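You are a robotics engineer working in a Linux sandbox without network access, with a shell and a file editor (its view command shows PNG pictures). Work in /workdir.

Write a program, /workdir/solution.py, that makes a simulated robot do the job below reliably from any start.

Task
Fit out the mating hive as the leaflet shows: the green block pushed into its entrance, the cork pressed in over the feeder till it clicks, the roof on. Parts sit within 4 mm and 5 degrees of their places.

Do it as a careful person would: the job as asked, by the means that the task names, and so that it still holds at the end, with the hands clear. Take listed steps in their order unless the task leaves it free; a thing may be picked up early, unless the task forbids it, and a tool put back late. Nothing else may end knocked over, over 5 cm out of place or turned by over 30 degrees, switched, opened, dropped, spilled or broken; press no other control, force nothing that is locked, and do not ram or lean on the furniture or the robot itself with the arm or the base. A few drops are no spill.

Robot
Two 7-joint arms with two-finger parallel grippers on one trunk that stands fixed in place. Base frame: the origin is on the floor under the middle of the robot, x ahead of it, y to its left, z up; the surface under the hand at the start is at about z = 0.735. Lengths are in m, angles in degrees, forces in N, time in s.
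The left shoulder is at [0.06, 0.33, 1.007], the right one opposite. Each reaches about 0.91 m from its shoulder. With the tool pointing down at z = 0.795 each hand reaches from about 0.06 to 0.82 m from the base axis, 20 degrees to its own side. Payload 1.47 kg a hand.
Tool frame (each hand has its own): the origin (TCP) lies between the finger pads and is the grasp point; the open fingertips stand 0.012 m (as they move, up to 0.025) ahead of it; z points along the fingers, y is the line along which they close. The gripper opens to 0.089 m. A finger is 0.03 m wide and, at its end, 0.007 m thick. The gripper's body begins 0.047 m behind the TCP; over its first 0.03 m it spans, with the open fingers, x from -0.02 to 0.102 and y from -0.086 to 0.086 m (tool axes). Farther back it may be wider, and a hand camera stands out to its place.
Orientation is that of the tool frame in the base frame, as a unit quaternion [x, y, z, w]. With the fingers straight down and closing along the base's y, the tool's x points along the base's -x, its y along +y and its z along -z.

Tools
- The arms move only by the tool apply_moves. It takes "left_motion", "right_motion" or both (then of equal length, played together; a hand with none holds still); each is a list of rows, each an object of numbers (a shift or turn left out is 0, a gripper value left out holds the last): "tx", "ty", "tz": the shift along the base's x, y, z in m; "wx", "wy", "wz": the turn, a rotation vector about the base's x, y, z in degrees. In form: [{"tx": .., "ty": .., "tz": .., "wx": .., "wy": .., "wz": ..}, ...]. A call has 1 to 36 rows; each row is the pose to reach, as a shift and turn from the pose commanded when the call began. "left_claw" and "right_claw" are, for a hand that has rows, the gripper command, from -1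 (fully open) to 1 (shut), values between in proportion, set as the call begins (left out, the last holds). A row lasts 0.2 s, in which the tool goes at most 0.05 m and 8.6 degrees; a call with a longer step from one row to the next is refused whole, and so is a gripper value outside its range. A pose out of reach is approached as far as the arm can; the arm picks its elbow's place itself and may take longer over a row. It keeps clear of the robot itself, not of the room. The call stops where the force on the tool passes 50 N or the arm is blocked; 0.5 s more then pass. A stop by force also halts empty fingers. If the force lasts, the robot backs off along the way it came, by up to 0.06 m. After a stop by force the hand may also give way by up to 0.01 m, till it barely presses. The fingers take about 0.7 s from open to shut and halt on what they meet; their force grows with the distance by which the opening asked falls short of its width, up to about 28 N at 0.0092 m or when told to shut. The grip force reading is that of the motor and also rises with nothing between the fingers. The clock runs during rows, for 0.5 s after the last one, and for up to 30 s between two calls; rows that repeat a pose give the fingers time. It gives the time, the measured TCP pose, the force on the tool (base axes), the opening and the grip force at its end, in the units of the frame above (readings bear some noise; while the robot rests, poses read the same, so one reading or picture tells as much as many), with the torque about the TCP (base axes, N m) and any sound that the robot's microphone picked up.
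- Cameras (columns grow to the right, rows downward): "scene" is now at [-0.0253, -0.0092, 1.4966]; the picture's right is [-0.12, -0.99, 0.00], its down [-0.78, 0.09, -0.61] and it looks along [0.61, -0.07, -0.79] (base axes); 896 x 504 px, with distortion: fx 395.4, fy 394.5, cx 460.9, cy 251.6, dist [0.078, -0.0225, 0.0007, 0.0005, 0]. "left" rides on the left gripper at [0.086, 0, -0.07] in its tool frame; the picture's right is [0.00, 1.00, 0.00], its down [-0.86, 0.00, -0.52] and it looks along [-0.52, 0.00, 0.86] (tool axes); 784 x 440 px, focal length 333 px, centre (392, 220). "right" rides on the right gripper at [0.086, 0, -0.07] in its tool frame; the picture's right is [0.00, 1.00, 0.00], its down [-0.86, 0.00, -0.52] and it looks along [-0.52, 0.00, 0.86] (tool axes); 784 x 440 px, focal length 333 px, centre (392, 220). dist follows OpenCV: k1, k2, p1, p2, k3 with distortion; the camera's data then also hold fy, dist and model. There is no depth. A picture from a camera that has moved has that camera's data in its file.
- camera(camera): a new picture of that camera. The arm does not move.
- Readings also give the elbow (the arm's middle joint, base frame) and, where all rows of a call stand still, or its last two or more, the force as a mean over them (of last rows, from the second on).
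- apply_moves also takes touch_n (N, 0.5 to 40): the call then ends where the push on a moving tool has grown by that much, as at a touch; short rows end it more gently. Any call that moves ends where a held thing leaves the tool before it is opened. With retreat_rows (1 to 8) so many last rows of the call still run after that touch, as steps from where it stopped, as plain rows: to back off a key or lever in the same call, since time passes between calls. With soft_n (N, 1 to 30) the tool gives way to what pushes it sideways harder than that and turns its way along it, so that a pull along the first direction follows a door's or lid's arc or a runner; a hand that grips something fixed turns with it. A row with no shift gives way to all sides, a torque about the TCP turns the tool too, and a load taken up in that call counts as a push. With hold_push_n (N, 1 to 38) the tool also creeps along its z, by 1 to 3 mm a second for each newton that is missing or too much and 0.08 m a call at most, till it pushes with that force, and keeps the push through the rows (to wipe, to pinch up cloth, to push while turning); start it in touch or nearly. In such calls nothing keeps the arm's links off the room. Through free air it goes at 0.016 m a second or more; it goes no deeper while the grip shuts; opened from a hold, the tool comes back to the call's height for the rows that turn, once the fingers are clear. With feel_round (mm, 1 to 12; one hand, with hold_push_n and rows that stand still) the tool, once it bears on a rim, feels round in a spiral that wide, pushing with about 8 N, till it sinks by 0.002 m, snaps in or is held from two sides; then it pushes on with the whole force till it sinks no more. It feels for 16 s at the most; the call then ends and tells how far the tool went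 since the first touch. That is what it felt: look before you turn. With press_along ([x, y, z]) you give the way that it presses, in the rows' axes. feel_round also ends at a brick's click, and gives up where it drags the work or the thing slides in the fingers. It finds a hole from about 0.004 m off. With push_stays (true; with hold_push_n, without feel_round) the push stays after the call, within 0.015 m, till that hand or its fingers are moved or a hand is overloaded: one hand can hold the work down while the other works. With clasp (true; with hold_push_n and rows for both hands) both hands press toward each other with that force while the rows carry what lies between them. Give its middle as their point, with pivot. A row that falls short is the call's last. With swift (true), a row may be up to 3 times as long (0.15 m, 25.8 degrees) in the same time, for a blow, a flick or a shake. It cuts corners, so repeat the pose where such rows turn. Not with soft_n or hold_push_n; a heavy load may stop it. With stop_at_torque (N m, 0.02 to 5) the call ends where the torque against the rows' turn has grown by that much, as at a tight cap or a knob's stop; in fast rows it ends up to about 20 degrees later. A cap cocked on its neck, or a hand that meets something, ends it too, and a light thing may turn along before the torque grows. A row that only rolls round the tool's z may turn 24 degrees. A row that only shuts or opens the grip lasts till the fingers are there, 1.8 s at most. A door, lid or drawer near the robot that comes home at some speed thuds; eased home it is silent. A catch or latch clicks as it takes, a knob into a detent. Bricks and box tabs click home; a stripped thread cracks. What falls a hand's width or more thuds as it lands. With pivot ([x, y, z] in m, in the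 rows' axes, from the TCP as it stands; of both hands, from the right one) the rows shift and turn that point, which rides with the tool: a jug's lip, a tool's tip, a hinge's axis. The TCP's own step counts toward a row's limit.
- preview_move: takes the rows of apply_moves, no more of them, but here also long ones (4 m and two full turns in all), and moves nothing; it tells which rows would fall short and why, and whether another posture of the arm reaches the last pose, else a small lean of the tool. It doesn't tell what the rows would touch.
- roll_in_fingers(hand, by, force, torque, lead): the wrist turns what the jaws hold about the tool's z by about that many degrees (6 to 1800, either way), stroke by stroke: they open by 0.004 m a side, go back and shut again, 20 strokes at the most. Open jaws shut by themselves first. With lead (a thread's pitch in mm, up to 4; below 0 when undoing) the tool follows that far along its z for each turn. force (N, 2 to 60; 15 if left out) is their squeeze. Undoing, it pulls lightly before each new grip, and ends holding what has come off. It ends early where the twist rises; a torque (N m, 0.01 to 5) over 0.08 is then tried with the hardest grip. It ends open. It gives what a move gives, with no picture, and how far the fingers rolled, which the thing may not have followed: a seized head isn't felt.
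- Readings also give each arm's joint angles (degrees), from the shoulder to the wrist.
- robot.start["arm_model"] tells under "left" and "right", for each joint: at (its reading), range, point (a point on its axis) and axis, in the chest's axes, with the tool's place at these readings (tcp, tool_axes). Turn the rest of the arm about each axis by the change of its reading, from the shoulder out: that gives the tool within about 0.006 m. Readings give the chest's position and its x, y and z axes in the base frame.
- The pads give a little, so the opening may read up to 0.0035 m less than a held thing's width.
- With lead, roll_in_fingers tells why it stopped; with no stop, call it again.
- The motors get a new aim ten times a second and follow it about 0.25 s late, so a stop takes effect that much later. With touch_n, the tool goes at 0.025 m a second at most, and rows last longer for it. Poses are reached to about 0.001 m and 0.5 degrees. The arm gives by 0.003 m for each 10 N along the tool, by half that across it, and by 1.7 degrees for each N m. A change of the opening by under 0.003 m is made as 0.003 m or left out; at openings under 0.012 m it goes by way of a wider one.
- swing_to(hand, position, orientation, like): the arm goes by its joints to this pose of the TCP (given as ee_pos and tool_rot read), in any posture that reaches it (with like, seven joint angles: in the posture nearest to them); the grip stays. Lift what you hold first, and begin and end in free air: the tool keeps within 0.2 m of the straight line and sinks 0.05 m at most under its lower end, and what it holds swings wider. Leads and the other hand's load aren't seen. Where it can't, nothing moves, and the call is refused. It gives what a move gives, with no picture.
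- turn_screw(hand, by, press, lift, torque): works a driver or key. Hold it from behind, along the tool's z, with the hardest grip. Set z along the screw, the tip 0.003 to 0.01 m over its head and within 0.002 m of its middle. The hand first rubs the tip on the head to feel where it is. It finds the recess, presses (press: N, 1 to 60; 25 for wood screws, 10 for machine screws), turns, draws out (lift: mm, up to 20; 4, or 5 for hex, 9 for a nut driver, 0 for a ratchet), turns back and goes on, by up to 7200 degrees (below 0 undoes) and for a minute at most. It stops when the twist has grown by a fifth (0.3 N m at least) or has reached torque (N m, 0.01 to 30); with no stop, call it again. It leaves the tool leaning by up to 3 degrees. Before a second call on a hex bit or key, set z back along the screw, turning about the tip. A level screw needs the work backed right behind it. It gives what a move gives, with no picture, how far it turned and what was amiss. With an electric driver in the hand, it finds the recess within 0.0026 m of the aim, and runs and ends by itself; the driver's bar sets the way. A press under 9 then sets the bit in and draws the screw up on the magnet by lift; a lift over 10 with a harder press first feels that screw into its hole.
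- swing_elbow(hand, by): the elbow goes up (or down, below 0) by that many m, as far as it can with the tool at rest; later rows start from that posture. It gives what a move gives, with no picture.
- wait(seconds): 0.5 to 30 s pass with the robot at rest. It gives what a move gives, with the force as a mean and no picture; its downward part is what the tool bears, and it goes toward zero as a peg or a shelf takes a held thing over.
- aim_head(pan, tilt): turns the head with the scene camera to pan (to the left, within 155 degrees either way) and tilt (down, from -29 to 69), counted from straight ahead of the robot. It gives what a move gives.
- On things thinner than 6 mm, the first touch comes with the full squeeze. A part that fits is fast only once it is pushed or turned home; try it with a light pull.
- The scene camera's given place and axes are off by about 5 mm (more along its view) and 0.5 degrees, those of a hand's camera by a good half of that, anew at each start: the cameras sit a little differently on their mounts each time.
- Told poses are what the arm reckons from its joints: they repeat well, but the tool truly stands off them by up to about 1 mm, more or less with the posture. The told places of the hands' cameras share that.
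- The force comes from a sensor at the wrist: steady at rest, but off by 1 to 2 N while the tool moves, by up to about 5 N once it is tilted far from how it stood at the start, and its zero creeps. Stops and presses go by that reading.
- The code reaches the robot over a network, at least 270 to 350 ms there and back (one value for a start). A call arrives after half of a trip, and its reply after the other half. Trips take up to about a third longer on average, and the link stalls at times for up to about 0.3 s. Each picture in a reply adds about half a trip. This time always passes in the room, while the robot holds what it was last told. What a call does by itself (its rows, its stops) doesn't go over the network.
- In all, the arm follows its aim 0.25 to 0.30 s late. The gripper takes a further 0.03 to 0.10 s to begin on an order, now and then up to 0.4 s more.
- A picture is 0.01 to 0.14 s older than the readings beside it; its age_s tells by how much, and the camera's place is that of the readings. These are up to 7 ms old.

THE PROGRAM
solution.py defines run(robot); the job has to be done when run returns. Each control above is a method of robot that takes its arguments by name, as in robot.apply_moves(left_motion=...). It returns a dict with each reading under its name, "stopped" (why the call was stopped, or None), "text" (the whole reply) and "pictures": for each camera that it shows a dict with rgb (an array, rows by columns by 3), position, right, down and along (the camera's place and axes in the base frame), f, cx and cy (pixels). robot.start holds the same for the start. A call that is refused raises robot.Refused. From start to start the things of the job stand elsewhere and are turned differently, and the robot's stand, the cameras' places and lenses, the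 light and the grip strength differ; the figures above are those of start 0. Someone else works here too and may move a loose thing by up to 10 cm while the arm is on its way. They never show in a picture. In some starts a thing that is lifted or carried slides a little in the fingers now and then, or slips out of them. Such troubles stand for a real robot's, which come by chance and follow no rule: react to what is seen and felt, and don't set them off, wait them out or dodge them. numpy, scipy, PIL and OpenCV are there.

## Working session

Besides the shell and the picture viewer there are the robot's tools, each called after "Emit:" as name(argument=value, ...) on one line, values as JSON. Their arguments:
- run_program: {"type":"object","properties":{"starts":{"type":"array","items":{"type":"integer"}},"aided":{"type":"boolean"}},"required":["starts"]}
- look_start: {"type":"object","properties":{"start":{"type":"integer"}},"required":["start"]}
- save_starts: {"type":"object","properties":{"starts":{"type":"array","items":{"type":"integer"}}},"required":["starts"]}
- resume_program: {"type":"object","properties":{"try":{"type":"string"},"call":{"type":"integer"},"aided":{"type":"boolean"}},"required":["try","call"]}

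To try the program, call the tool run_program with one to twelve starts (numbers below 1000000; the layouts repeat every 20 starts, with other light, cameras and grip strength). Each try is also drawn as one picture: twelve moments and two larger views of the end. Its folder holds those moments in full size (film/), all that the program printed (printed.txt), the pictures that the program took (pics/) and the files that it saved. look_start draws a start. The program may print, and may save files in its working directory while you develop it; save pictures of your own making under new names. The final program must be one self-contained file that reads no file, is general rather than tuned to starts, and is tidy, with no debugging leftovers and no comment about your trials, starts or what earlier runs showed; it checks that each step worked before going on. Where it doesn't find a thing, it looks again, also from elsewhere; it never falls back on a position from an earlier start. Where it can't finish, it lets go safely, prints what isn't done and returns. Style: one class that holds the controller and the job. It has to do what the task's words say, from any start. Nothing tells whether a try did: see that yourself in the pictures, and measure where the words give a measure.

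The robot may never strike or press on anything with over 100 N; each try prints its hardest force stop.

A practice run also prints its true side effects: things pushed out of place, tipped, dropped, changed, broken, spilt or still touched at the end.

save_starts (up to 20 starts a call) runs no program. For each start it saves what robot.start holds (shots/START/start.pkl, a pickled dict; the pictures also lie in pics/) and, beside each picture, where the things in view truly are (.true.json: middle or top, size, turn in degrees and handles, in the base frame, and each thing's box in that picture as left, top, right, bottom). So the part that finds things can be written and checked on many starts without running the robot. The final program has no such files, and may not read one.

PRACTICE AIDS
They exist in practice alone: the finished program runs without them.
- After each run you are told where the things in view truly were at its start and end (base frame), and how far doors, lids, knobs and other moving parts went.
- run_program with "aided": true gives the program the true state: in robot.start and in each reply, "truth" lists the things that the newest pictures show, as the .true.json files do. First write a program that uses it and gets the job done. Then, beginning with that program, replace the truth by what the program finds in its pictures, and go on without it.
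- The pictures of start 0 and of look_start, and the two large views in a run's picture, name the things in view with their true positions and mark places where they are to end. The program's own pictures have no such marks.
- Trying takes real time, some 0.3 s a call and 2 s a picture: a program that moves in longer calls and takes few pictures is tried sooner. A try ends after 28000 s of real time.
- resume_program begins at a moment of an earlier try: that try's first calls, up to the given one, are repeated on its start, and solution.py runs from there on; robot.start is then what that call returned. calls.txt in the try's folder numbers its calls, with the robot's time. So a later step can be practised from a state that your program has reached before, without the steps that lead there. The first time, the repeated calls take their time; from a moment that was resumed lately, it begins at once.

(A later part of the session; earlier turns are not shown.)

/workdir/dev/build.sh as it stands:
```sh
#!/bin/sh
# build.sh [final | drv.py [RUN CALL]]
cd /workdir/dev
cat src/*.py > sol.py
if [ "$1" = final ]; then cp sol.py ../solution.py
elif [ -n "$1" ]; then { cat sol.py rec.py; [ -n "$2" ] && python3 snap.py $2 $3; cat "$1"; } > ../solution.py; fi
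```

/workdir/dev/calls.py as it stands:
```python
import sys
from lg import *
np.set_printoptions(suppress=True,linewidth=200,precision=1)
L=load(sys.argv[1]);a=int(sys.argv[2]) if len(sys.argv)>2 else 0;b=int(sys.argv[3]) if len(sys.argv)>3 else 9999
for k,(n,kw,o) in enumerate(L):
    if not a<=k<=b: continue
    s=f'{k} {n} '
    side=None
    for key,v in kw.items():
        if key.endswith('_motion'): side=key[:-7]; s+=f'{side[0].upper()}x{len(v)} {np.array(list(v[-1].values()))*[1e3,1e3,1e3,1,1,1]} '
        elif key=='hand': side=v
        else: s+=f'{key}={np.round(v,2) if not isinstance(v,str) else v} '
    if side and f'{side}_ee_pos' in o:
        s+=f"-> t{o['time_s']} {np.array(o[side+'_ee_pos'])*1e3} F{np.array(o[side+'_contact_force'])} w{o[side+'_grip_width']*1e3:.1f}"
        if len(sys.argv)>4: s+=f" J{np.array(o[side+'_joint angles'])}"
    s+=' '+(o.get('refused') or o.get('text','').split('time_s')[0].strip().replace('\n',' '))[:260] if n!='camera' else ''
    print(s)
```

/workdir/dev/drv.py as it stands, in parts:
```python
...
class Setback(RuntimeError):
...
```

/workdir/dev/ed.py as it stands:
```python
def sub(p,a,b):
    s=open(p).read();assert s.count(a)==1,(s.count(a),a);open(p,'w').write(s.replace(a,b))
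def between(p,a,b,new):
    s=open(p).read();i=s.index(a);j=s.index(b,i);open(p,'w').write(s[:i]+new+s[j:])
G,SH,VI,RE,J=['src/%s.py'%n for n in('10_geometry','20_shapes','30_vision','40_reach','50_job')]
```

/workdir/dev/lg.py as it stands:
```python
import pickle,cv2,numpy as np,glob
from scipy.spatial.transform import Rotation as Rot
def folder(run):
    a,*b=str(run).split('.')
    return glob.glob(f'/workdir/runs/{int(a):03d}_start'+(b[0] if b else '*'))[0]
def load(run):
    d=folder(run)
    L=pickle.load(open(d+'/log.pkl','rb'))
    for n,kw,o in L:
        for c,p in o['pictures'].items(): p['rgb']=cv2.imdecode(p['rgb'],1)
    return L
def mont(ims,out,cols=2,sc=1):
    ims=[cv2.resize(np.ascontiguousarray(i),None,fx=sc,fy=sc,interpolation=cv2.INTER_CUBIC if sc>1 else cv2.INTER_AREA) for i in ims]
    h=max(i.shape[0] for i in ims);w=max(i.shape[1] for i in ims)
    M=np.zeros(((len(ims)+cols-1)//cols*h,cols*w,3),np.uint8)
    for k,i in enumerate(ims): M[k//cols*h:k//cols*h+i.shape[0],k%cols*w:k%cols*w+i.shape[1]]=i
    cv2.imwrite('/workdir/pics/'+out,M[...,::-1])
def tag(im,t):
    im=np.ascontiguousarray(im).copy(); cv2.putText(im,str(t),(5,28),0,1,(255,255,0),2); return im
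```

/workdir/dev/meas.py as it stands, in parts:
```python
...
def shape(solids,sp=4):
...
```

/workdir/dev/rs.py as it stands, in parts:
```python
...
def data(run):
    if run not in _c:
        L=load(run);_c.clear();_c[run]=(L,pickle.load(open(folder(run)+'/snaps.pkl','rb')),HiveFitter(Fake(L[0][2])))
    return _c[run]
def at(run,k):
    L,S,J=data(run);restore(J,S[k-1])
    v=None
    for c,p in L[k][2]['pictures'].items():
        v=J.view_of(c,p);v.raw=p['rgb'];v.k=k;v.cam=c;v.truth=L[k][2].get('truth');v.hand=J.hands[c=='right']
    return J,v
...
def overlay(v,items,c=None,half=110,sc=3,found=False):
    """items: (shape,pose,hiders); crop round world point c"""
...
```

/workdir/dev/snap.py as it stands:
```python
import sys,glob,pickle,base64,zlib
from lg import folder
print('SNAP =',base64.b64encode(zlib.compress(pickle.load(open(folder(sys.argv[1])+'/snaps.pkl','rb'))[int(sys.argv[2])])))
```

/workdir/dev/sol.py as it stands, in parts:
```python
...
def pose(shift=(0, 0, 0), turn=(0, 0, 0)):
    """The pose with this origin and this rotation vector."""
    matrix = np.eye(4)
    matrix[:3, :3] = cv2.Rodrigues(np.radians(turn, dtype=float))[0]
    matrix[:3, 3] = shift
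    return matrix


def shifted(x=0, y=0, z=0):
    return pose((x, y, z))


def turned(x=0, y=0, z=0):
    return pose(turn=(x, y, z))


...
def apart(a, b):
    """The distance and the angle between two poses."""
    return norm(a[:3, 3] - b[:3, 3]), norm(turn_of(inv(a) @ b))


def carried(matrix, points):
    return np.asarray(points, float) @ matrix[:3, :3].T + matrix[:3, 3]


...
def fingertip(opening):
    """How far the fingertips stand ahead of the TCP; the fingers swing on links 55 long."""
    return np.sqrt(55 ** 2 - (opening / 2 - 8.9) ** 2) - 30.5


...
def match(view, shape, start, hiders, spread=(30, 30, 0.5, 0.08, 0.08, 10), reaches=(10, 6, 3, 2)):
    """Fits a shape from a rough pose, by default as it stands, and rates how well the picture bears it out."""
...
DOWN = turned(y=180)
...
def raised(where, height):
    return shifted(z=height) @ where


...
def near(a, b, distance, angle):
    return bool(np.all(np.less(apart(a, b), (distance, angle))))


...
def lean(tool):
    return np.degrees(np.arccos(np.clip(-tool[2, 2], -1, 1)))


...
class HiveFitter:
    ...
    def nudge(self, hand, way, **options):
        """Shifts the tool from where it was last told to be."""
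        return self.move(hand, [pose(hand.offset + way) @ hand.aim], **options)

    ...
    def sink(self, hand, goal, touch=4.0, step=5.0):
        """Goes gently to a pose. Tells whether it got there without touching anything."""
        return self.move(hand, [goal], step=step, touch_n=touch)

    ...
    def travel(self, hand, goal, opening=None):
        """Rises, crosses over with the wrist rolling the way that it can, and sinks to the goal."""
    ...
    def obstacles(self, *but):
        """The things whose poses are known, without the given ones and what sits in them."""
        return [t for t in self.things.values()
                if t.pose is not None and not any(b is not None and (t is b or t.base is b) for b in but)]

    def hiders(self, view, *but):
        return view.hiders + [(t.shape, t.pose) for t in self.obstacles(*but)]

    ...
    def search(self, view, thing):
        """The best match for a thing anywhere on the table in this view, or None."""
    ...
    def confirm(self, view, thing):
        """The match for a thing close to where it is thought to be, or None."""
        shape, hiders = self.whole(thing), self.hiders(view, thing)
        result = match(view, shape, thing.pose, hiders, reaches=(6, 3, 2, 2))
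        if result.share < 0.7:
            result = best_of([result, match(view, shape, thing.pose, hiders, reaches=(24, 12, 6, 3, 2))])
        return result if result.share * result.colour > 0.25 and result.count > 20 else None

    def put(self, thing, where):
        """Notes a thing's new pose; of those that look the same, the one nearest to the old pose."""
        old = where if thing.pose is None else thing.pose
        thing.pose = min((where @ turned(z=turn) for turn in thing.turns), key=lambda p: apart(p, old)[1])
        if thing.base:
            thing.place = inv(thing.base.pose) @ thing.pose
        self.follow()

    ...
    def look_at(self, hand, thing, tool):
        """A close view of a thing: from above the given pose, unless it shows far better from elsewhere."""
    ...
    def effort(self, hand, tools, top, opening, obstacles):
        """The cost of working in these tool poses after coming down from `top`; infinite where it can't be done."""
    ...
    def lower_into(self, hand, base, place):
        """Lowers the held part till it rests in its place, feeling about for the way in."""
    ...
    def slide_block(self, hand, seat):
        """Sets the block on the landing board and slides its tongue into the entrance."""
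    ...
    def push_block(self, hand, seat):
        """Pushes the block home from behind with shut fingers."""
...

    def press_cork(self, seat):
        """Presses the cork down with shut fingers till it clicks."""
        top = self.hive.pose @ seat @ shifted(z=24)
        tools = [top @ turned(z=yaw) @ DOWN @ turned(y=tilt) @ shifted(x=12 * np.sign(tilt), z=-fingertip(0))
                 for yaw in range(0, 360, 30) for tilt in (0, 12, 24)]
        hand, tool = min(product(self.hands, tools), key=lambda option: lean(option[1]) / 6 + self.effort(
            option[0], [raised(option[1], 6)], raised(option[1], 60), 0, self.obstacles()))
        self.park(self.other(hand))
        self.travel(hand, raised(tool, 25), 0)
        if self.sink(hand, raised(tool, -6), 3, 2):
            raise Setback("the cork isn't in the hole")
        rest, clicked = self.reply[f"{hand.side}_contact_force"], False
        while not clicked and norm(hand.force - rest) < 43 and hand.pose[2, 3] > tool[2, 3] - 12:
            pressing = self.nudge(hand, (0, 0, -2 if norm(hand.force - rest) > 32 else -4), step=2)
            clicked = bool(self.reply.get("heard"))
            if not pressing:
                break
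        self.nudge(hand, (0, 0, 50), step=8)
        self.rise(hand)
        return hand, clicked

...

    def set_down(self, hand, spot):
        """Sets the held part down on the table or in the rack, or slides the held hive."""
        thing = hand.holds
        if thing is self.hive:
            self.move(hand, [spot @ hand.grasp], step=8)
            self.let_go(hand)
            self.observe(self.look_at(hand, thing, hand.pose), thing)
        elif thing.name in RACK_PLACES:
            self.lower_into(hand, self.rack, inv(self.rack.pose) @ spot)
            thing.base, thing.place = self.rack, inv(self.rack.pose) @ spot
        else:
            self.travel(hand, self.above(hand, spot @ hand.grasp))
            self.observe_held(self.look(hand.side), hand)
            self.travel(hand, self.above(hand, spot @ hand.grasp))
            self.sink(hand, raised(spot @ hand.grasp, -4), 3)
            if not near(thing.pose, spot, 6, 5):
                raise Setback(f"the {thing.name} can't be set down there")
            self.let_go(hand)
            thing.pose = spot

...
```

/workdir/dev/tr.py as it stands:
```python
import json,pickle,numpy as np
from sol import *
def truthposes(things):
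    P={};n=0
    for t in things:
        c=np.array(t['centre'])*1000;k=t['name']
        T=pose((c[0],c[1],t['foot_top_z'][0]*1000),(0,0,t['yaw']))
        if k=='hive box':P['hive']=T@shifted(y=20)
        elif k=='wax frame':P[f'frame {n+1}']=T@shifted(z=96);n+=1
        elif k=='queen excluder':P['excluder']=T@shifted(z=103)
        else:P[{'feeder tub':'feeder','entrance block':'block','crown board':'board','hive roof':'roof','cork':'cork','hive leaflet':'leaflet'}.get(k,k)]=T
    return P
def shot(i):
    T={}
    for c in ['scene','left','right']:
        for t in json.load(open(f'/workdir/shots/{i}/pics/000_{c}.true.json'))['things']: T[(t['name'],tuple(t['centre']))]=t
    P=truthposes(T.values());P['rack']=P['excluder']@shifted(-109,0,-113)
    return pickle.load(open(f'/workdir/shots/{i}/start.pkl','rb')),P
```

```bash
cd /workdir/runs; cut -c1-170 011_start9/dev.txt | sed -n '14,200p' | grep -v "survey cpu\|obs hive\|took" | grep -v "^  File\|^    [a-z~^ ]" ; tail -3 011_start9/dev.txt
```

```text
57 t167 PLAN excluder : excluder right lean 0 cost 0.4  cpu 0
   60 t178 obs excluder moved 1.4 0.3 sh 0.58 col 0.75 n 124 err 1.5 -0.7 0.1 yaw -0.2 tilt 0
   66 t191 held [-0.3 -0.1 0.1 | -0.2 -0.0 -0.0] 1.00/6 1.00/6 w3.9 err 1.7 -1.4 -0.2 yaw 0.1 tilt 0
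   70 t204 let go at [45.1 0.3 114.4 | 0.1 0.4 0.1] [0.1 0.6 0.1]
   75 t210 inspect [45.3 0.6 114.4 | 0.1 0.4 0.1] err 1.7 -1.4 0.0 yaw 0.2 tilt 0 | hive err 1.4 -1.3 0.0 yaw 0.2 tilt 0
75 t210 PLAN feeder : feeder right lean 0 cost 0.8  cpu 0
   77 t215 obs feeder moved 2.4 0.0 sh 0.96 col 0.95 n 301 err 1.5 -0.6 -0.4 yaw -0.3 tilt 0
   83 t230 held [-0.0 -0.0 0.3 | 0.0 -0.1 -0.0] 0.89/110 0.90/112 w9.9 err 1.6 -1.3 0.2 yaw -0.0 tilt 0
   87 t243 let go at [77.0 0.2 11.7 | -0.1 -0.3 -0.0] [-0.1  0.2  0.9]
   92 t249 inspect [76.9 0.2 11.4 | -0.2 0.1 -0.1] err 1.2 -0.8 -0.2 yaw -0.0 tilt 0 | hive err 1.2 -0.9 0.3 yaw 0.1 tilt 0
92 t249 PLAN frame 1 : frame 1 right lean 0 cost 0.7  cpu 0
   94 t254 obs frame 1 moved 1.6 0.0 sh 0.86 col 0.81 n 215 err 1.4 -0.5 -0.6 yaw 0.0 tilt 0
   100 t265 held [-0.4 -0.0 0.2 | 0.1 0.1 0.0] 1.00/20 1.00/20 w16.1 err 1.2 -0.6 -0.5 yaw 0.2 tilt 0
   103 t272 held [-0.0 0.1 0.0 | -0.0 -0.0 0.0] 0.93/13 1.00/14 w16.1 err 1.3 -1.4 -0.3 yaw 0.2 tilt 0
   105 t277 let go at [19.0 -0.2 115.6 | -0.2 0.2 0.1] [0.  0.2 0.3]
   110 t283 inspect [19.3 -0.1 115.4 | -0.1 0.2 0.1] err 1.0 -1.3 -0.4 yaw 0.2 tilt 0 | hive err 1.7 -0.9 0.1 yaw 0.1 tilt 0
110 t283 PLAN frame 2 : frame 2 right lean 0 cost 0.8  cpu 0
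   112 t287 obs frame 2 moved 1.9 0.1 sh 0.78 col 0.83 n 195 err 1.1 -0.3 -0.6 yaw 0.0 tilt 0
   118 t299 held [-0.8 -0.1 -0.6 | -0.3 0.0 0.1] 0.70/14 0.85/17 w16.1 err 1.5 -1.4 -0.1 yaw -0.2 tilt 0
   121 t306 held [-0.0 0.0 0.0 | 0.0 -0.1 0.0] 1.00/14 1.00/14 w16.1 err 1.3 -1.0 -0.1 yaw -0.2 tilt 0
   123 t312 let go at [-14.6 0.0 115.3 | -0.1 0.1 -0.3] [0.2 0.4 0.3]
   128 t318 inspect [-14.5 0.2 115.2 | -0.1 0.1 -0.2] err 1.4 -0.9 -0.7 yaw -0.1 tilt 0 | hive err 1.7 -1.0 0.1 yaw 0.1 tilt 0
128 t318 PLAN frame 3 : frame 3 right lean 0 cost 0.8  cpu 0
   130 t323 obs frame 3 moved 1.8 0.1 sh 0.67 col 0.81 n 167 err 1.3 -0.2 -0.7 yaw -0.0 tilt 0
   136 t336 held [-0.5 -0.0 -0.3 | -0.0 0.0 0.0] 1.00/20 1.00/20 w16.1 err 0.9 -0.5 0.1 yaw -0.1 tilt 0
   139 t342 held [-0.1 0.0 0.1 | 0.0 -0.1 0.0] 1.00/14 1.00/14 w16.1 err 0.6 -1.3 -0.2 yaw -0.2 tilt 0
   141 t349 let go at [-48.9 -0.1 115.6 | -0.2 0.0 -0.3] [0.2 0.4 0. ]
   146 t354 inspect [-48.7 0.3 115.5 | -0.1 0.0 -0.2] err 1.6 -1.0 -0.5 yaw -0.1 tilt 0 | hive err 1.6 -0.9 0.0 yaw 0.1 tilt 0
146 t354 PLAN frame 4 : frame 4 right lean 0 cost 2.2  cpu 0
   148 t359 obs frame 4 moved 1.9 0.1 sh 0.95 col 0.88 n 237 err 1.2 -0.1 -0.5 yaw 0.0 tilt 0
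   154 t371 held [-0.4 -0.0 -0.0 | -0.0 0.1 -0.0] 1.00/20 1.00/20 w16.1 err 1.3 -1.2 -0.7 yaw -0.3 tilt 0
   157 t377 held [0.1 0.0 0.1 | 0.0 -0.1 0.1] 1.00/14 1.00/14 w16.1 err 1.4 -1.3 -0.2 yaw -0.3 tilt 0
   159 t384 let go at [-83.4 0.1 117.8 | -0.1 0.2 -0.5] [-0.2  0.6  0.6]
   164 t389 inspect [-83.1 1.1 116.4 | 0.1 -0.0 -0.3] err 2.8 -1.7 0.9 yaw -0.3 tilt 0 | hive err 1.8 -0.6 0.3 yaw 0.1 tilt 0
164 t389 PLAN board : board right lean 15 cost 2.4  cpu 0
   166 t394 obs board moved 0.9 0.2 sh 0.97 col 0.98 n 319 err 1.9 -1.5 0.4 yaw -0.4 tilt 0
   172 t408 held [-1.6 0.1 1.1 | -0.2 -0.0 -0.1] 0.50/15 0.57/17 w17.9 err 0.9 -1.2 -0.7 yaw 0.0 tilt 1
   178 t418 held [-0.3 -0.5 0.0 | 0.2 -0.1 -0.0] 0.40/12 0.50/15 w17.9 err 1.6 -1.2 -1.3 yaw -0.5 tilt 2
   181 t426 let go at [-0.1 0.3 117.4 | 0.3 0.1 0.1] [-0.2  0.5 -0.9]
   185 t431 inspect [0.0 0.2 117.4 | -0.1 -0.0 0.2] err 1.5 -1.3 -0.2 yaw 0.4 tilt 0 | hive err 1.7 -1.2 0.3 yaw 0.2 tilt 0
185 t431 PLAN cork : cork right lean 0 cost 0.7  cpu 0
   187 t438 obs cork moved 3.2 1.1 sh 0.90 col 0.95 n 77 err 1.9 0.2 0.0 yaw -4.5 tilt 0
   193 t455 held [-0.3 0.0 -0.1 | -0.0 -0.0 0.0] 0.61/22 0.44/16 w29.9 err 0.8 -1.9 0.3 yaw -3.8 tilt 0
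   196 t462 let go at [76.4 0.2 118.8 | -0.1 0.4 0.1] [-0.1  0.4  0.8]
   HEARD 205 snap
   208 t482 inspect [77.2 -1.9 112.5 | 3.8 -0.1 -0.8] err -1.7 -1.5 -4.9 yaw -4.6 tilt 0 | hive err 2.4 -1.1 0.3 yaw 0.2 tilt 0
!! SETBACK 208 the cork doesn't sit right
!! SETBACK 219 there is no room to fit the cork
!! SETBACK 230 there is no room to fit the cork
!! SETBACK 241 there is no room to fit the cork
Traceback (most recent call last):
<run_path>.Setback: there is no room to fit the cork

    raise Setback(f"there is no room to fit the {part.name}")
<run_path>.Setback: there is no room to fit the cork
```

```bash
cd /workdir/dev; cat > x.py <<'E'
from rs import *
ims=[]
for run,ks in (('11.18',((37,'block'),(44,'block'),(63,'excluder'),(80,'feeder'),(98,'frame 1'),(117,'frame 2'),(146,'frame 2'),(165,'frame 3'))),('11.9',((75,'excluder'),(110,'frame 1'),(164,'frame 4'),(185,'board'),(208,'cork'),(172,'board')))):
  for k,n in ks:
    J,v=at(run,k);p=J.things[n]
    h=J.confirm(v,J.hive)
    if k in(117,165,208,172):ims.append(overlay(v,[(p.shape,p.pose,J.hiders(v,p))],carried(p.pose,p.shape.middle),(130,150) if k!=172 else (260,220),2 if k!=172 else 1.3))
    s=''
    for spread, reaches in (((.7, .7, .7, 0.4, 0.4, .5), (4, 2, 2)),((1.5, 1.5, 1, 0.7, 0.7, 1), (6, 3, 2)), ((8, 8, 5, 4, 4, 5), (20, 10, 5, 2))):
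        r=match(v,p.shape,p.pose,J.hiders(v,p),spread,reaches);s+=' | %.2f %d/%d c%.2f s%.2f d%.1f'%(r.share,r.count,r.expected,r.colour,r.shown,apart(r.pose,p.pose)[0])
    print(k,n,s)
mont(ims,'a.png',4,.75)
E
python3 x.py
```

```text
37 block  | 0.65 66/102 c0.83 s0.76 d0.9 | 0.65 66/102 c0.83 s0.76 d1.0 | 0.68 69/101 c0.84 s0.76 d2.3
44 block  | 0.59 59/100 c0.78 s0.79 d1.4 | 0.67 67/100 c0.79 s0.78 d2.2 | 0.71 49/69 c0.83 s0.75 d3.7
63 excluder  | 0.74 60/81 c0.39 s0.86 d0.5 | 0.74 61/82 c0.39 s0.86 d0.7 | 0.94 60/64 c0.40 s0.86 d2.6
80 feeder  | 0.95 172/182 c0.81 s0.66 d0.6 | 0.98 188/191 c0.81 s0.66 d0.8 | 0.95 172/182 c0.81 s0.66 d0.8
98 frame 1  | 0.86 197/230 c0.79 s0.95 d0.8 | 0.86 198/229 c0.79 s0.95 d0.8 | 0.86 199/231 c0.79 s0.95 d1.0
117 frame 2  | 0.52 117/225 c0.71 s0.95 d1.0 | 0.52 118/226 c0.71 s0.95 d1.1 | 0.66 89/135 c0.72 s0.96 d7.3
146 frame 2  | 0.77 178/230 c0.81 s0.95 d0.9 | 0.77 178/230 c0.81 s0.95 d1.0 | 0.62 141/229 c0.85 s0.96 d3.0
165 frame 3  | 0.57 127/224 c0.75 s0.95 d0.5 | 0.57 126/222 c0.75 s0.95 d0.5 | 0.72 121/167 c0.89 s0.96 d9.3
75 excluder  | 0.81 84/104 c0.98 s0.82 d0.1 | 0.81 84/104 c0.98 s0.82 d0.2 | 0.87 96/110 c0.90 s0.84 d9.5
110 frame 1  | 0.47 100/212 c0.70 s0.91 d0.3 | 0.47 100/213 c0.70 s0.91 d0.3 | 0.54 111/205 c0.73 s0.93 d2.0
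164 frame 4  | 0.54 112/209 c0.77 s0.90 d1.5 | 0.56 116/208 c0.77 s0.90 d1.8 | 0.91 48/53 c0.76 s0.94 d6.1
185 board  | 0.88 182/206 c0.97 s1.00 d0.6 | 0.89 187/211 c0.97 s1.00 d0.6 | 0.89 186/208 c0.97 s1.00 d0.6
208 cork  | 0.45 38/84 c0.97 s1.00 d0.3 | 0.43 36/84 c0.97 s1.00 d0.4 | 0.68 41/60 c0.98 s0.95 d6.3
172 board  | 0.74 140/190 c0.93 s0.77 d0.6 | 0.80 152/189 c0.94 s0.79 d1.5 | 0.78 147/189 c0.94 s0.79 d1.6
```

View /workdir/pics/a.png

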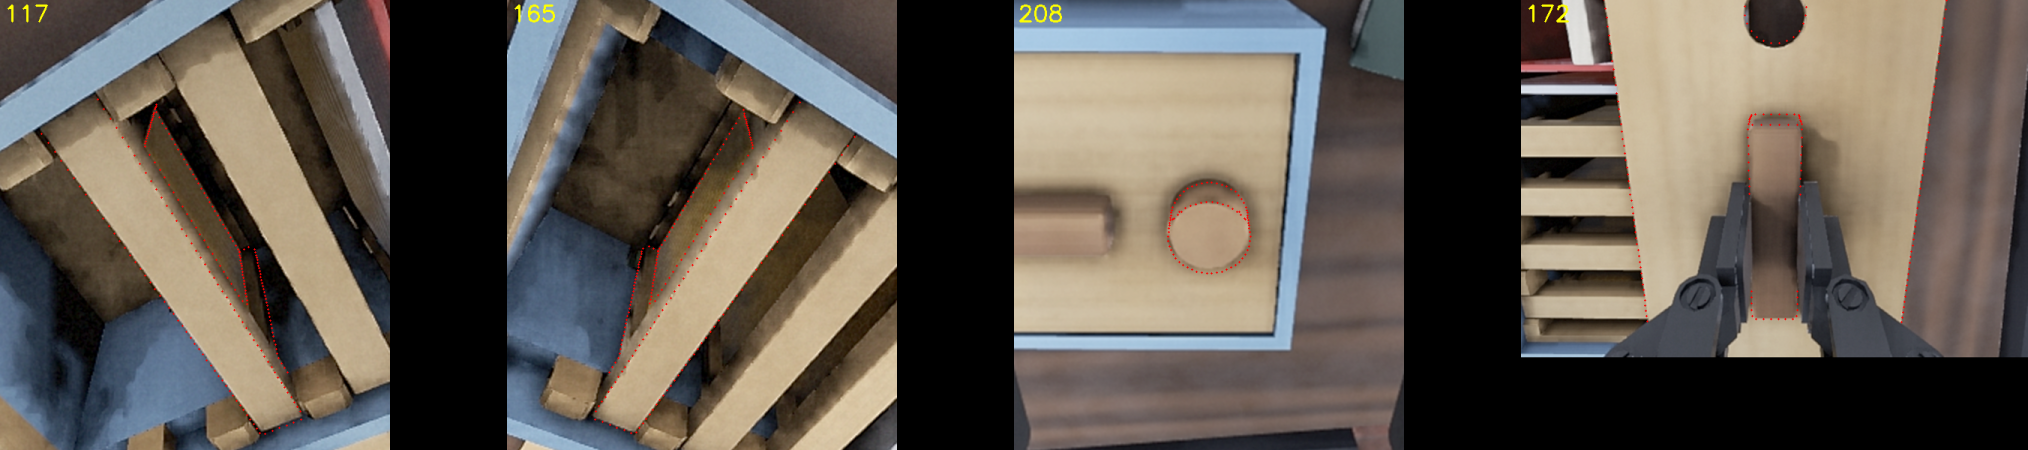

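```bash
cd /workdir/dev; python3 - <<'E'
from ed import *
between(J,'    def press_cork','    def set_down','''    def press_cork(self, hand, seat):
        """Presses the cork down with shut fingers. Tells whether it clicked."""
        top = self.hive.pose @ seat @ shifted(z=24)
        tools = [top @ turned(z=yaw) @ DOWN @ turned(y=tilt) @ shifted(x=12 * np.sign(tilt), z=-fingertip(0))
                 for yaw in range(0, 360, 30) for tilt in (0, 12, 24)]
        tool = min(tools, key=lambda t: lean(t) / 6 + apart(t, hand.pose)[1] / 90
                   + self.effort(hand, [raised(t, 6)], raised(t, 60), 0, self.obstacles()))
        self.travel(hand, raised(tool, 25), 0)
        rest, clicked = hand.force, False
        if self.sink(hand, raised(tool, -6), 3, 2):
            raise Setback("the cork isn't in the hole")
        pressing = True
        while pressing and not clicked and norm(hand.force - rest) < 47 and hand.pose[2, 3] > tool[2, 3] - 12:
            pressing = self.nudge(hand, (0, 0, -1.5 if norm(hand.force - rest) > 32 else -4), step=2)
            clicked = bool(self.reply.get("heard"))
        self.nudge(hand, (0, 0, 50), step=8)
        return clicked

    def inspect(self, hand, part):
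        """Looks at a part that has been let go in the hive, and gives its pose there."""
        view = self.look_at(hand, part, raised(hand.pose, -35))
        before, hive = self.hive.pose, self.confirm(view, self.hive)
        if hive:
            self.put(self.hive, hive.pose)
        hiders = self.hiders(view, part)
        start = self.hive.pose @ inv(before) @ part.pose if near(before, self.hive.pose, 30, 20) else part.pose
        loose = (1, 8, 0.5, 0.3, 0.3, 2) if part.name == "block" else (1, 1, 1, 0.5, 0.5, 0.7)
        result = match(view, part.shape, start, hiders, loose, (int(2 + 2 * max(loose)), 4, 2, 2))
        astray = match(view, part.shape, start, hiders, (8, 8, 5, 4, 4, 5), (20, 10, 5, 2))
        if astray.count > 1.4 * result.count:
            result = astray
        if result.share < 0.3:
            part.pose = None
            raise Setback(f"the {part.name} didn't stay in the hive")
        part.pose = result.pose
        return inv(self.hive.pose) @ part.pose

    def fit(self, hand, seat):
        """Puts the held part into its seat and checks that it sits there."""
        part, board = hand.holds, self.things["board"]
        if part.name == "block":
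            self.slide_block(hand, seat)
        else:
            if part.name == "cork":
                seat = board.place @ inv(board.seats[0]) @ seat
            self.lower_into(hand, self.hive, seat)
        if part.name == "cork" and not any(self.press_cork(hand, seat) for _ in range(3)):
            raise Setback("the cork doesn't click")
        place = self.inspect(hand, part)
        for _ in range(3 * (part.name == "block")):
            if near(place, seat, 1.8, 3) or abs((place - seat)[0, 3]) > 5:
                break
            self.push_block(hand, seat)
            place = self.inspect(hand, part)
        if not near(place, seat, 3.5, 4):
            raise Setback(f"the {part.name} doesn't sit right")
        part.base, part.place = self.hive, place

''')
E
cat > st.py <<'E'
# st.py RUN : one line a start with the true end state, plus the setbacks
import sys,glob,re,json
for d in sorted(glob.glob(f'/workdir/runs/{int(sys.argv[1]):03d}_*'),key=lambda d:int(d.split('start')[-1])):
    t=open(d+'/dev.txt').read().splitlines()
    print(d.split('/')[-1],t[-1] if 'END' in t[-1] else 'FAIL '+[l for l in t if l.strip()][-1][:120])
    for l in t:
        if re.search('SETBACK|STOP|REFUSED|SEARCHED|HEARD(?! \d+ snap)|PLAN.*: hive',l): print('    ',l.strip()[:170])
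E
./build.sh drv.py
```

```text
(no output)
```

Emit:
run_program(starts=[0,1,3,5,11,12], aided=true)

```text
start 0: the program ran to its end; ended at 232 s after 74 calls; force stops 0; side effects: none; picture: runs/012_start0/film.png
truly, at the start (base frame, m): hive box middle [0.609, -0.225, 0.798], turned -85.0 degrees; wax frame middle [0.63, 0.144, 0.801], turned -90.0 degrees; wax frame middle [0.63, 0.102, 0.801], turned -90.0 degrees; wax frame middle [0.63, 0.06, 0.801], turned -90.0 degrees; wax frame middle [0.63, 0.018, 0.801], turned -90.0 degrees; queen excluder middle [0.63, -0.028, 0.796], turned -90.0 degrees; feeder tub middle [0.418, 0.251, 0.786], turned -99.0 degrees; entrance block middle [0.578, 0.287, 0.746], turned 90.0 degrees; crown board middle [0.42, -0.288, 0.747], turned -85.0 degrees; hive roof middle [0.623, -0.528, 0.776], turned 73.0 degrees; cork middle [0.374, -0.068, 0.747], turned 85.0 degrees
truly, at the end (base frame, m): hive box middle [0.609, -0.225, 0.798], turned -86.0 degrees; wax frame middle [0.63, 0.144, 0.801], turned -90.0 degrees; wax frame middle [0.63, 0.102, 0.801], turned -90.0 degrees; wax frame middle [0.63, 0.06, 0.801], turned -90.0 degrees; wax frame middle [0.63, 0.018, 0.801], turned -90.0 degrees; queen excluder middle [0.63, -0.028, 0.796], turned -90.0 degrees; feeder tub middle [0.418, 0.251, 0.786], turned -99.0 degrees; entrance block middle [0.556, -0.195, 0.758], turned -86.0 degrees; crown board middle [0.42, -0.288, 0.747], turned -85.0 degrees; hive roof middle [0.623, -0.528, 0.776], turned 73.0 degrees; cork middle [0.374, -0.068, 0.747], turned 85.0 degrees
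failed

start 1: the program ran to its end; ended at 262 s after 97 calls; force stops 0; side effects: none; picture: runs/012_start1/film.png
truly, at the start (base frame, m): hive box middle [0.518, -0.163, 0.798], turned -97.0 degrees; wax frame middle [0.53, 0.244, 0.801], turned -90.0 degrees; wax frame middle [0.53, 0.202, 0.801], turned -90.0 degrees; wax frame middle [0.53, 0.16, 0.801], turned -90.0 degrees; wax frame middle [0.53, 0.118, 0.801], turned -90.0 degrees; queen excluder middle [0.53, 0.072, 0.796], turned -90.0 degrees; feeder tub middle [0.375, 0.103, 0.786], turned -157.0 degrees; entrance block middle [0.565, 0.006, 0.746], turned -20.0 degrees; crown board middle [0.332, -0.162, 0.747], turned -95.0 degrees; hive roof middle [0.484, -0.431, 0.776], turned 0.0 degrees; cork middle [0.45, 0.001, 0.747], turned 114.0 degrees; hive leaflet middle [0.742, -0.068, 0.868], turned -90.0 degrees
truly, at the end (base frame, m): hive box middle [0.519, -0.187, 0.798], turned -97.0 degrees; wax frame middle [0.53, 0.244, 0.801], turned -90.0 degrees; wax frame middle [0.53, 0.202, 0.801], turned -90.0 degrees; wax frame middle [0.53, 0.16, 0.801], turned -90.0 degrees; wax frame middle [0.53, 0.118, 0.801], turned -90.0 degrees; queen excluder middle [0.53, 0.072, 0.796], turned -90.0 degrees; feeder tub middle [0.375, 0.103, 0.786], turned -157.0 degrees; entrance block middle [0.472, -0.147, 0.758], turned -97.0 degrees; crown board middle [0.332, -0.162, 0.747], turned -95.0 degrees; hive roof middle [0.484, -0.431, 0.776], turned 0.0 degrees; cork middle [0.45, 0.001, 0.747], turned 114.0 degrees
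failed

start 3: the program ran to its end; ended at 27 s after 9 calls; force stops 0; side effects: none; picture: runs/012_start3/film.png
truly, at the start (base frame, m): hive box middle [0.582, -0.171, 0.798], turned -83.0 degrees; wax frame middle [0.58, 0.194, 0.801], turned -90.0 degrees; wax frame middle [0.58, 0.152, 0.801], turned -90.0 degrees; wax frame middle [0.58, 0.11, 0.801], turned -90.0 degrees; wax frame middle [0.58, 0.068, 0.801], turned -90.0 degrees; queen excluder middle [0.58, 0.022, 0.796], turned -90.0 degrees; feeder tub middle [0.468, 0.241, 0.786], turned 167.0 degrees; entrance block middle [0.39, 0.087, 0.746], turned -145.0 degrees; crown board middle [0.393, -0.124, 0.747], turned -83.0 degrees; hive roof middle [0.508, -0.503, 0.776], turned -148.0 degrees; cork middle [0.686, 0.141, 0.747], turned 53.0 degrees
truly, at the end (base frame, m): hive box middle [0.582, -0.171, 0.798], turned -83.0 degrees; wax frame middle [0.58, 0.194, 0.801], turned -90.0 degrees; wax frame middle [0.58, 0.152, 0.801], turned -90.0 degrees; wax frame middle [0.58, 0.11, 0.801], turned -90.0 degrees; wax frame middle [0.58, 0.068, 0.801], turned -90.0 degrees; queen excluder middle [0.58, 0.022, 0.796], turned -90.0 degrees; feeder tub middle [0.468, 0.241, 0.786], turned 167.0 degrees; entrance block middle [0.39, 0.087, 0.746], turned -145.0 degrees; crown board middle [0.393, -0.124, 0.747], turned -83.0 degrees; hive roof middle [0.508, -0.503, 0.776], turned -148.0 degrees; cork middle [0.686, 0.141, 0.747], turned 53.0 degrees
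failed

start 5: the program ran to its end; ended at 701 s after 280 calls; force stops 0; side effects: porch hive box is still touched; picture: runs/012_start5/film.png
truly, at the start (base frame, m): hive box middle [0.438, -0.157, 0.798], turned -92.0 degrees; wax frame middle [0.48, 0.244, 0.801], turned -90.0 degrees; wax frame middle [0.48, 0.202, 0.801], turned -90.0 degrees; wax frame middle [0.48, 0.16, 0.801], turned -90.0 degrees; wax frame middle [0.48, 0.118, 0.801], turned -90.0 degrees; queen excluder middle [0.48, 0.072, 0.796], turned -90.0 degrees; feeder tub middle [0.273, 0.12, 0.786], turned 111.0 degrees; entrance block middle [0.377, 0.031, 0.746], turned 115.0 degrees; crown board middle [0.257, -0.184, 0.747], turned -89.0 degrees; hive roof middle [0.46, -0.528, 0.776], turned -4.0 degrees; cork middle [0.573, -0.048, 0.747], turned 161.0 degrees; hive leaflet middle [0.73, -0.12, 0.868], turned -89.0 degrees
truly, at the end (base frame, m): hive box middle [0.439, -0.156, 0.798], turned -92.0 degrees; wax frame middle [0.461, -0.075, 0.803], turned -91.0 degrees; wax frame middle [0.46, -0.109, 0.803], turned -92.0 degrees; entrance block middle [0.389, -0.121, 0.758], turned -92.0 degrees; crown board middle [0.46, -0.158, 0.865], turned 88.0 degrees; hive roof middle [0.46, -0.528, 0.776], turned -4.0 degrees; cork middle [0.573, -0.048, 0.747], turned 161.0 degrees; hive leaflet middle [0.73, -0.12, 0.868], turned -89.0 degrees
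failed

start 11: the program ran to its end; ended at 613 s after 268 calls; force stops 0; side effects: none; picture: runs/012_start11/film.png
truly, at the start (base frame, m): hive box middle [0.556, -0.23, 0.798], turned 91.0 degrees; wax frame middle [0.58, 0.144, 0.801], turned -90.0 degrees; wax frame middle [0.58, 0.102, 0.801], turned -90.0 degrees; wax frame middle [0.58, 0.06, 0.801], turned -90.0 degrees; wax frame middle [0.58, 0.018, 0.801], turned -90.0 degrees; queen excluder middle [0.58, -0.028, 0.796], turned -90.0 degrees; feeder tub middle [0.446, 0.212, 0.786], turned 45.0 degrees; entrance block middle [0.437, 0.089, 0.746], turned 148.0 degrees; crown board middle [0.385, -0.26, 0.747], turned -92.0 degrees; hive roof middle [0.521, -0.559, 0.776], turned -133.0 degrees; cork middle [0.46, 0.017, 0.747], turned 174.0 degrees
truly, at the end (base frame, m): hive box middle [0.547, -0.231, 0.798], turned 89.0 degrees; wax frame middle [0.527, -0.313, 0.803], turned -91.0 degrees; wax frame middle [0.528, -0.212, 0.803], turned -91.0 degrees; queen excluder middle [0.528, -0.185, 0.798], turned -91.0 degrees; feeder tub middle [0.529, -0.153, 0.798], turned 89.0 degrees; entrance block middle [0.598, -0.266, 0.758], turned 89.0 degrees; crown board middle [0.528, -0.23, 0.865], turned 89.0 degrees; hive roof middle [0.528, -0.23, 0.888], turned -91.0 degrees

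start 12: the program ran to its end; ended at 516 s after 224 calls; force stops 0; side effects: none; picture: runs/012_start12/film.png
truly, at the start (base frame, m): hive box middle [0.475, -0.211, 0.798], turned -82.0 degrees; wax frame middle [0.48, 0.144, 0.801], turned -90.0 degrees; wax frame middle [0.48, 0.102, 0.801], turned -90.0 degrees; wax frame middle [0.48, 0.06, 0.801], turned -90.0 degrees; wax frame middle [0.48, 0.018, 0.801], turned -90.0 degrees; queen excluder middle [0.48, -0.028, 0.796], turned -90.0 degrees; feeder tub middle [0.268, 0.162, 0.786], turned -93.0 degrees; entrance block middle [0.265, -0.01, 0.746], turned 175.0 degrees; crown board middle [0.273, -0.265, 0.747], turned -95.0 degrees; hive roof middle [0.436, -0.66, 0.776], turned 1.0 degrees; cork middle [0.341, 0.044, 0.747], turned 6.0 degrees; hive leaflet middle [0.716, -0.216, 0.868], turned -87.0 degrees
truly, at the end (base frame, m): hive box middle [0.475, -0.211, 0.798], turned -82.0 degrees; feeder tub middle [0.507, -0.285, 0.798], turned 98.0 degrees; entrance block middle [0.42, -0.185, 0.758], turned -82.0 degrees; crown board middle [0.496, -0.208, 0.865], turned -82.0 degrees; hive roof middle [0.494, -0.208, 0.888], turned 98.0 degrees; cork middle [0.507, -0.285, 0.865], turned -86.0 degrees
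```

```bash
cd /workdir/dev; python3 st.py 12; for s in 0 1; do grep -v "survey cpu" ../runs/012_start$s/dev.txt | grep -B7 -m1 SETBACK | cut -c1-170; done; tail -12 ../runs/012_start3/dev.txt; python3 calls.py 12.3 5 9 j| cut -c1-400
```

```text
012_start0 FAIL <run_path>.Setback: there is no room to fit the excluder
     !! SETBACK 41 the excluder isn't where it was
     !! SETBACK 52 there is no room to fit the excluder
     !! SETBACK 63 there is no room to fit the excluder
     !! SETBACK 74 there is no room to fit the excluder
012_start1 FAIL <run_path>.Setback: there is no room to fit the excluder
     16 t43 PLAN block : hive right lean 0 cost 0.2 to [537.7 -190.3 735.1 | -0.1 0.0 -96.8] cpu 7
     64 t190 obs excluder moved 758.3 89.9 SEARCHED err -460.8 -590.8 -112.5 yaw -90.0 tilt 0
     !! SETBACK 64 the excluder has moved
     !! SETBACK 75 there is no room to fit the excluder
     !! SETBACK 86 there is no room to fit the excluder
     !! SETBACK 97 there is no room to fit the excluder
012_start3 FAIL <run_path>.Setback: the arm doesn't get there
     REFUSED 9 swing_to it found no way there; nothing moved
     !! SETBACK 9 the arm doesn't get there
012_start5 FAIL <run_path>.Setback: the fingers met something on their way to the cork
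     !! SETBACK 21 the fingers met something on their way to the block
     !! SETBACK 38 the fingers met something on their way to the block
     STOP 185 stopped in row 7 (left hand): the held thing left the tool; the commanded pose is now the measured one
     !! SETBACK 185 the board slipped out of the fingers
     !! SETBACK 232 the fingers met something on their way to the cork
     !! SETBACK 248 the fingers met something on their way to the cork
     !! SETBACK 264 the fingers met something on their way to the cork
     !! SETBACK 280 the fingers met something on their way to the cork
012_start11 268 t613 END
012_start12 224 t516 END
   22 t76 took w58.0 [0.1 0.3 0.7]
   26 t86 held [-0.9 -0.2 -0.1 | -0.1 0.2 0.2] 0.69/61 0.85/75 w58.0 err 0.9 -0.1 0.5 yaw -0.6 tilt 0
   26 t86 obs hive moved 0.8 0.0 sh 0.86 col 0.46 n 559 err 0.2 -0.2 0.3 yaw -0.5 tilt 0
   29 t94 held [0.1 -0.1 0.1 | 0.0 0.0 -0.0] 0.65/57 0.68/60 w58.0 err 0.5 0.0 0.1 yaw -0.6 tilt 0
   32 t102 let go at [-34.3 -71.5 11.6 | -0.1 -0.2 0.2] [-2.3  1.3  0.6]
   37 t109 inspect [-34.5 -70.9 11.6 | -0.1 -0.2 -0.0] err 0.2 0.2 0.1 yaw 0.4 tilt 0 | hive err 0.7 -0.3 0.5 yaw 0.4 tilt 0
37 t109 PLAN excluder : excluder right lean 10 cost 0.6  cpu 0
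!! SETBACK 41 the excluder isn't where it was
   50 t159 held [-0.2 -0.2 0.2 | 0.1 0.1 -0.0] 0.67/59 0.78/69 w58.1 err 0.6 -0.0 0.1 yaw 0.3 tilt 0
   50 t159 obs hive moved 0.7 0.1 sh 0.93 col 0.92 n 596 err 0.6 0.8 0.0 yaw 0.2 tilt 0
   53 t167 held [0.2 -0.2 -0.0 | 0.0 -0.0 -0.0] 0.64/56 0.61/54 w58.1 err 0.9 0.0 0.3 yaw 0.3 tilt 0
   56 t174 let go at [-35.3 -70.1 12.8 | 0.5 -0.1 0.1] [-3.7  0.2  3.7]
   61 t182 inspect [-34.6 -71.5 12.8 | 0.5 -0.0 0.6] err 0.4 0.4 1.0 yaw 0.5 tilt 0 | hive err 0.4 -0.2 0.2 yaw -0.1 tilt 0
61 t182 PLAN excluder : excluder right lean 0 cost 0.4  cpu 0
   64 t190 obs excluder moved 758.3 89.9 SEARCHED err -460.8 -590.8 -112.5 yaw -90.0 tilt 0
!! SETBACK 64 the excluder has moved
    t0=_tm.process_time();super().survey(*a,**k)
                          ~~~~~~~~~~~~~~^^^^^^^^
  File "solution.py", line 945, in survey
    self.park(self.other(hand))
    ~~~~~~~~~^^^^^^^^^^^^^^^^^^
  File "solution.py", line 801, in park
    self.travel(hand, rest, None if hand.holds else OPEN)
    ~~~~~~~~~~~^^^^^^^^^^^^^^^^^^^^^^^^^^^^^^^^^^^^^^^^^^
  File "solution.py", line 790, in travel
    raise Setback("the arm doesn't get there")
<run_path>.Setback: the arm doesn't get there

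5 camera camera=scene 
6 apply_moves right_claw=-1.0 Rx21 [ -1.3 -15.   -0.7  -0.   -0.2 165.3] -> t19.5 [ 328.8 -544.9 1079.4] F[0.  0.2 0. ] w88.7 J[  39.8  -52.4  -48.1  120.4  -36.4   98.4 -166. ] 
7 apply_moves right_claw=-1.0 Rx26 [ -40.9 -392.4   -7.5    0.     0.2 -165.3] -> t25.7 [ 288.3 -932.  1071.4] F[ 0.2 -0.1 -0.2] w88.7 J[ 100.5  -55.5 -124.1   22.1  -47.   110.6  -62.3] 
8 apply_moves Rx2 [ 0.  0. 60.  0. -0. -0.] -> t26.9 [ 287.8 -931.4 1073.6] F[-0.2  0.2 -0.1] w88.7 J[  99.5  -54.1 -126.3   24.5  -44.1  109.5  -62. ] 
9 swing_to position=[ 0.3 -0.9  1.1] orientation=[ 1. -0. -0. -0.] like=[-36.5   0.    0.  110.    0.   70.  -36.5]  it found no way there; nothing moved/workdir/dev/st.py:7: SyntaxWarning: invalid escape sequence '\d'
  if re.search('SETBACK|STOP|REFUSED|SEARCHED|HEARD(?! \d+ snap)|PLAN.*: hive',l): print('    ',l.strip()[:170])
```

```bash
cd /workdir/dev; sed -i "s/re.search('/re.search(r'/" st.py; python3 calls.py 12.3 1 4 j| cut -c1-250; python3 -c "
from lg import *
L=load('12.3');print(L[0][2]['right_joint angles'],L[0][2]['right_ee_pos'],L[0][2]['right_tool_rot'])"; python3 calls.py 12.5 19 21 | cut -c1-150;python3 calls.py 12.5 183 185 | cut -c1-250; python3 calls.py 12.5 230 232 | cut -c1-150; grep -v "survey cpu" ../runs/012_start5/dev.txt | sed -n '/PLAN board/,/SETBACK 232/p' | cut -c1-170
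cat > x.py <<'E'
from rs import *
ims=[]
for run,k,n in (('12.0',41,'excluder'),('12.1',64,'excluder'),('12.5',19,'block'),('12.5',230,'cork')):
    L=data(run)[0]
    while not L[k][2]['pictures']:k-=1
    J,v=at(run,k);p=J.things[n]
    ims.append(overlay(v,[(p.shape,p.pose,J.hiders(v,p))],None,(392,220),1))
    r=match(v,p.shape,p.pose,J.hiders(v,p),reaches=(6,3,2,2));print(k,n,' | %.2f %d/%d c%.2f s%.2f d%.1f'%(r.share,r.count,r.expected,r.colour,r.shown,apart(r.pose,p.pose)[0]))
mont(ims,'a.png',2,1)
E
python3 x.py
```

```text
1 apply_moves left_claw=-1.0 Lx24 [-29.5 351.6 -32.2   0.   -0.  166.2] -> t5.7 [ 332.4  501.4 1082.3] F[ 0.1 -0.2 -0.1] w88.7 J[  3.1 -34.7 -25.2 125.7 -13.9  86.5 -30.8] 
2 apply_moves left_claw=-1.0 Lx2 [-2.5 29.3 -2.7 -0.   0.  13.8] -> t7.0 [ 329.9  530.2 1080.5] F[ 0.1 -0.2  0.5] w88.7 J[ -0.7 -31.8 -26.5 124.  -13.5  85.2 -22.5] 
3 apply_moves right_claw=-1.0 Rx24 [ -38.3 -376.8   -7.2   -0.2    0.1 -166.3] -> t12.6 [ 333.6 -499.  1080.7] F[ 0.2  0.1 -0.1] w88.7 J[  2.8 -34.5 -24.6 126.  -13.8  86.2 -30.4] 
4 apply_moves right_claw=-1.0 Rx2 [ -3.2 -31.4  -0.6   0.    0.  -13.9] -> t13.9 [ 330.3 -530.  1079.6] F[0.  0.1 0. ] w88.7 J[ -1.  -31.6 -26.3 124.  -13.2  85.2 -22.8] 
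[60.4, -21.8, -21.5, 117.0, -7.8, 83.5, -138.8] [0.3715, -0.1218, 1.0878] [-0.001, 1.0, 0.001, -0.001]
19 camera camera=left 
20 apply_moves left_claw=-0.8 Lx4 [ 0.7  1.4 -0.1 -0.   0.  -0.4] -> t78.6 [395.3  39.2 905.1] F[0. 0. 1.] w80.0 
21 apply_moves touch_n=4.0 Lx29 [   0.     0.  -144.3    0.     0.    -0. ] -> t85.5 [395.6  39.4 766.8] F[ 0.2 -0.3  0.1] w80.0 
183 apply_moves touch_n=4.0 Lx28 [   0.     0.  -135.9   -0.    -0.     0. ] -> t457.8 [ 257.9 -184.9  768.5] F[0.1 0.  0.5] w40.5 
184 apply_moves left_claw=1.0 Lx1 [ 0.  0.  0. -0. -0.  0.] -> t459.1 [ 258.  -185.1  768.9] F[-0.2 -0.3  0.9] w17.9 
185 apply_moves Lx8 [  0.    0.  141.4  -0.   -0.    0. ] -> t461.3 [ 257.4 -184.5  889.5] F[-0.5  0.1  0. ] w0.0 
230 camera camera=right 
231 apply_moves right_claw=0.01 Rx4 [-0.2 -0.8 -1.   0.   0.  -0. ] -> t566.6 [572.9 -46.9 921.2] F[-0.3 -0.7 -0.2] w43.9 
232 apply_moves touch_n=4.0 Rx31 [   0.     0.  -153.8    0.    -0.    -0. ] -> t573.6 [573. -47. 780.] F[-0.1 -0.5 -0.1] w43.9 
179 t444 PLAN board : board left lean 0 cost 0.6  cpu 0
   181 t449 obs board moved 0.7 0.0 sh 0.93 col 0.95 n 262 err 0.7 -0.3 0.7 yaw -0.0 tilt 0
   184 t459 took w17.9 [-0.2 -0.3  0.9]
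   STOP 185 stopped in row 7 (left hand): the held thing left the tool; the commanded pose is now the measured one
!! SETBACK 185 the board slipped out of the fingers
197 t483 PLAN board : board left lean 0 cost 1.3  cpu 0
   200 t499 obs board moved 3.9 0.0 sh 0.85 col 0.88 n 241 err 0.2 -0.2 0.7 yaw 179.6 tilt 0
   203 t509 took w17.9 [-0.6  0.3  0.5]
   207 t519 held [1.2 0.2 4.1 | -0.2 0.1 -0.0] 0.07/3 0.33/13 w17.9 err 0.2 0.9 1.6 yaw -179.5 tilt 0
   207 t519 obs hive moved 0.9 0.1 sh 0.54 col 0.71 n 322 err 0.5 -0.2 1.1 yaw 0.4 tilt 0
   214 t530 held [0.4 0.4 -1.0 | -0.1 -0.8 0.3] 0.49/19 0.59/23 w17.9 err 0.8 0.9 2.3 yaw -180.0 tilt 1
   214 t530 obs hive moved 0.3 0.0 sh 0.54 col 0.73 n 315 err 0.7 0.0 1.1 yaw 0.4 tilt 0
   220 t540 held [-0.0 -0.4 0.2 | 0.1 0.2 -0.1] 0.56/22 0.59/24 w17.9 err 0.8 1.7 2.7 yaw 179.5 tilt 1
   220 t540 obs hive moved 0.5 0.0 sh 0.52 col 0.68 n 307 err 0.2 -0.0 1.1 yaw 0.4 tilt 0
   223 t548 let go at [0.3 0.7 119.1 | 0.2 -0.0 -0.1] [-0.1  0.1 -0.1]
   227 t552 inspect [0.7 1.0 117.7 | 0.0 -0.0 0.0] err -0.0 0.7 1.3 yaw -179.4 tilt 0 | hive err 0.2 -0.1 1.5 yaw 0.5 tilt 0
227 t552 PLAN cork : cork right lean 0 cost 0.8  cpu 0
   230 t564 obs cork moved 0.3 1.9 sh 0.72 col 0.88 n 63 err 1.1 -0.5 -0.0 yaw 0.7 tilt 0
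!! SETBACK 232 the fingers met something on their way to the cork
41 excluder  | 0.79 90/114 c0.27 s1.00 d0.7
64 excluder  | 0.74 157/212 c0.31 s1.00 d3.3
19 block  | 0.79 121/153 c0.90 s1.00 d1.4
230 cork  | 0.72 63/88 c0.88 s1.00 d0.3
```

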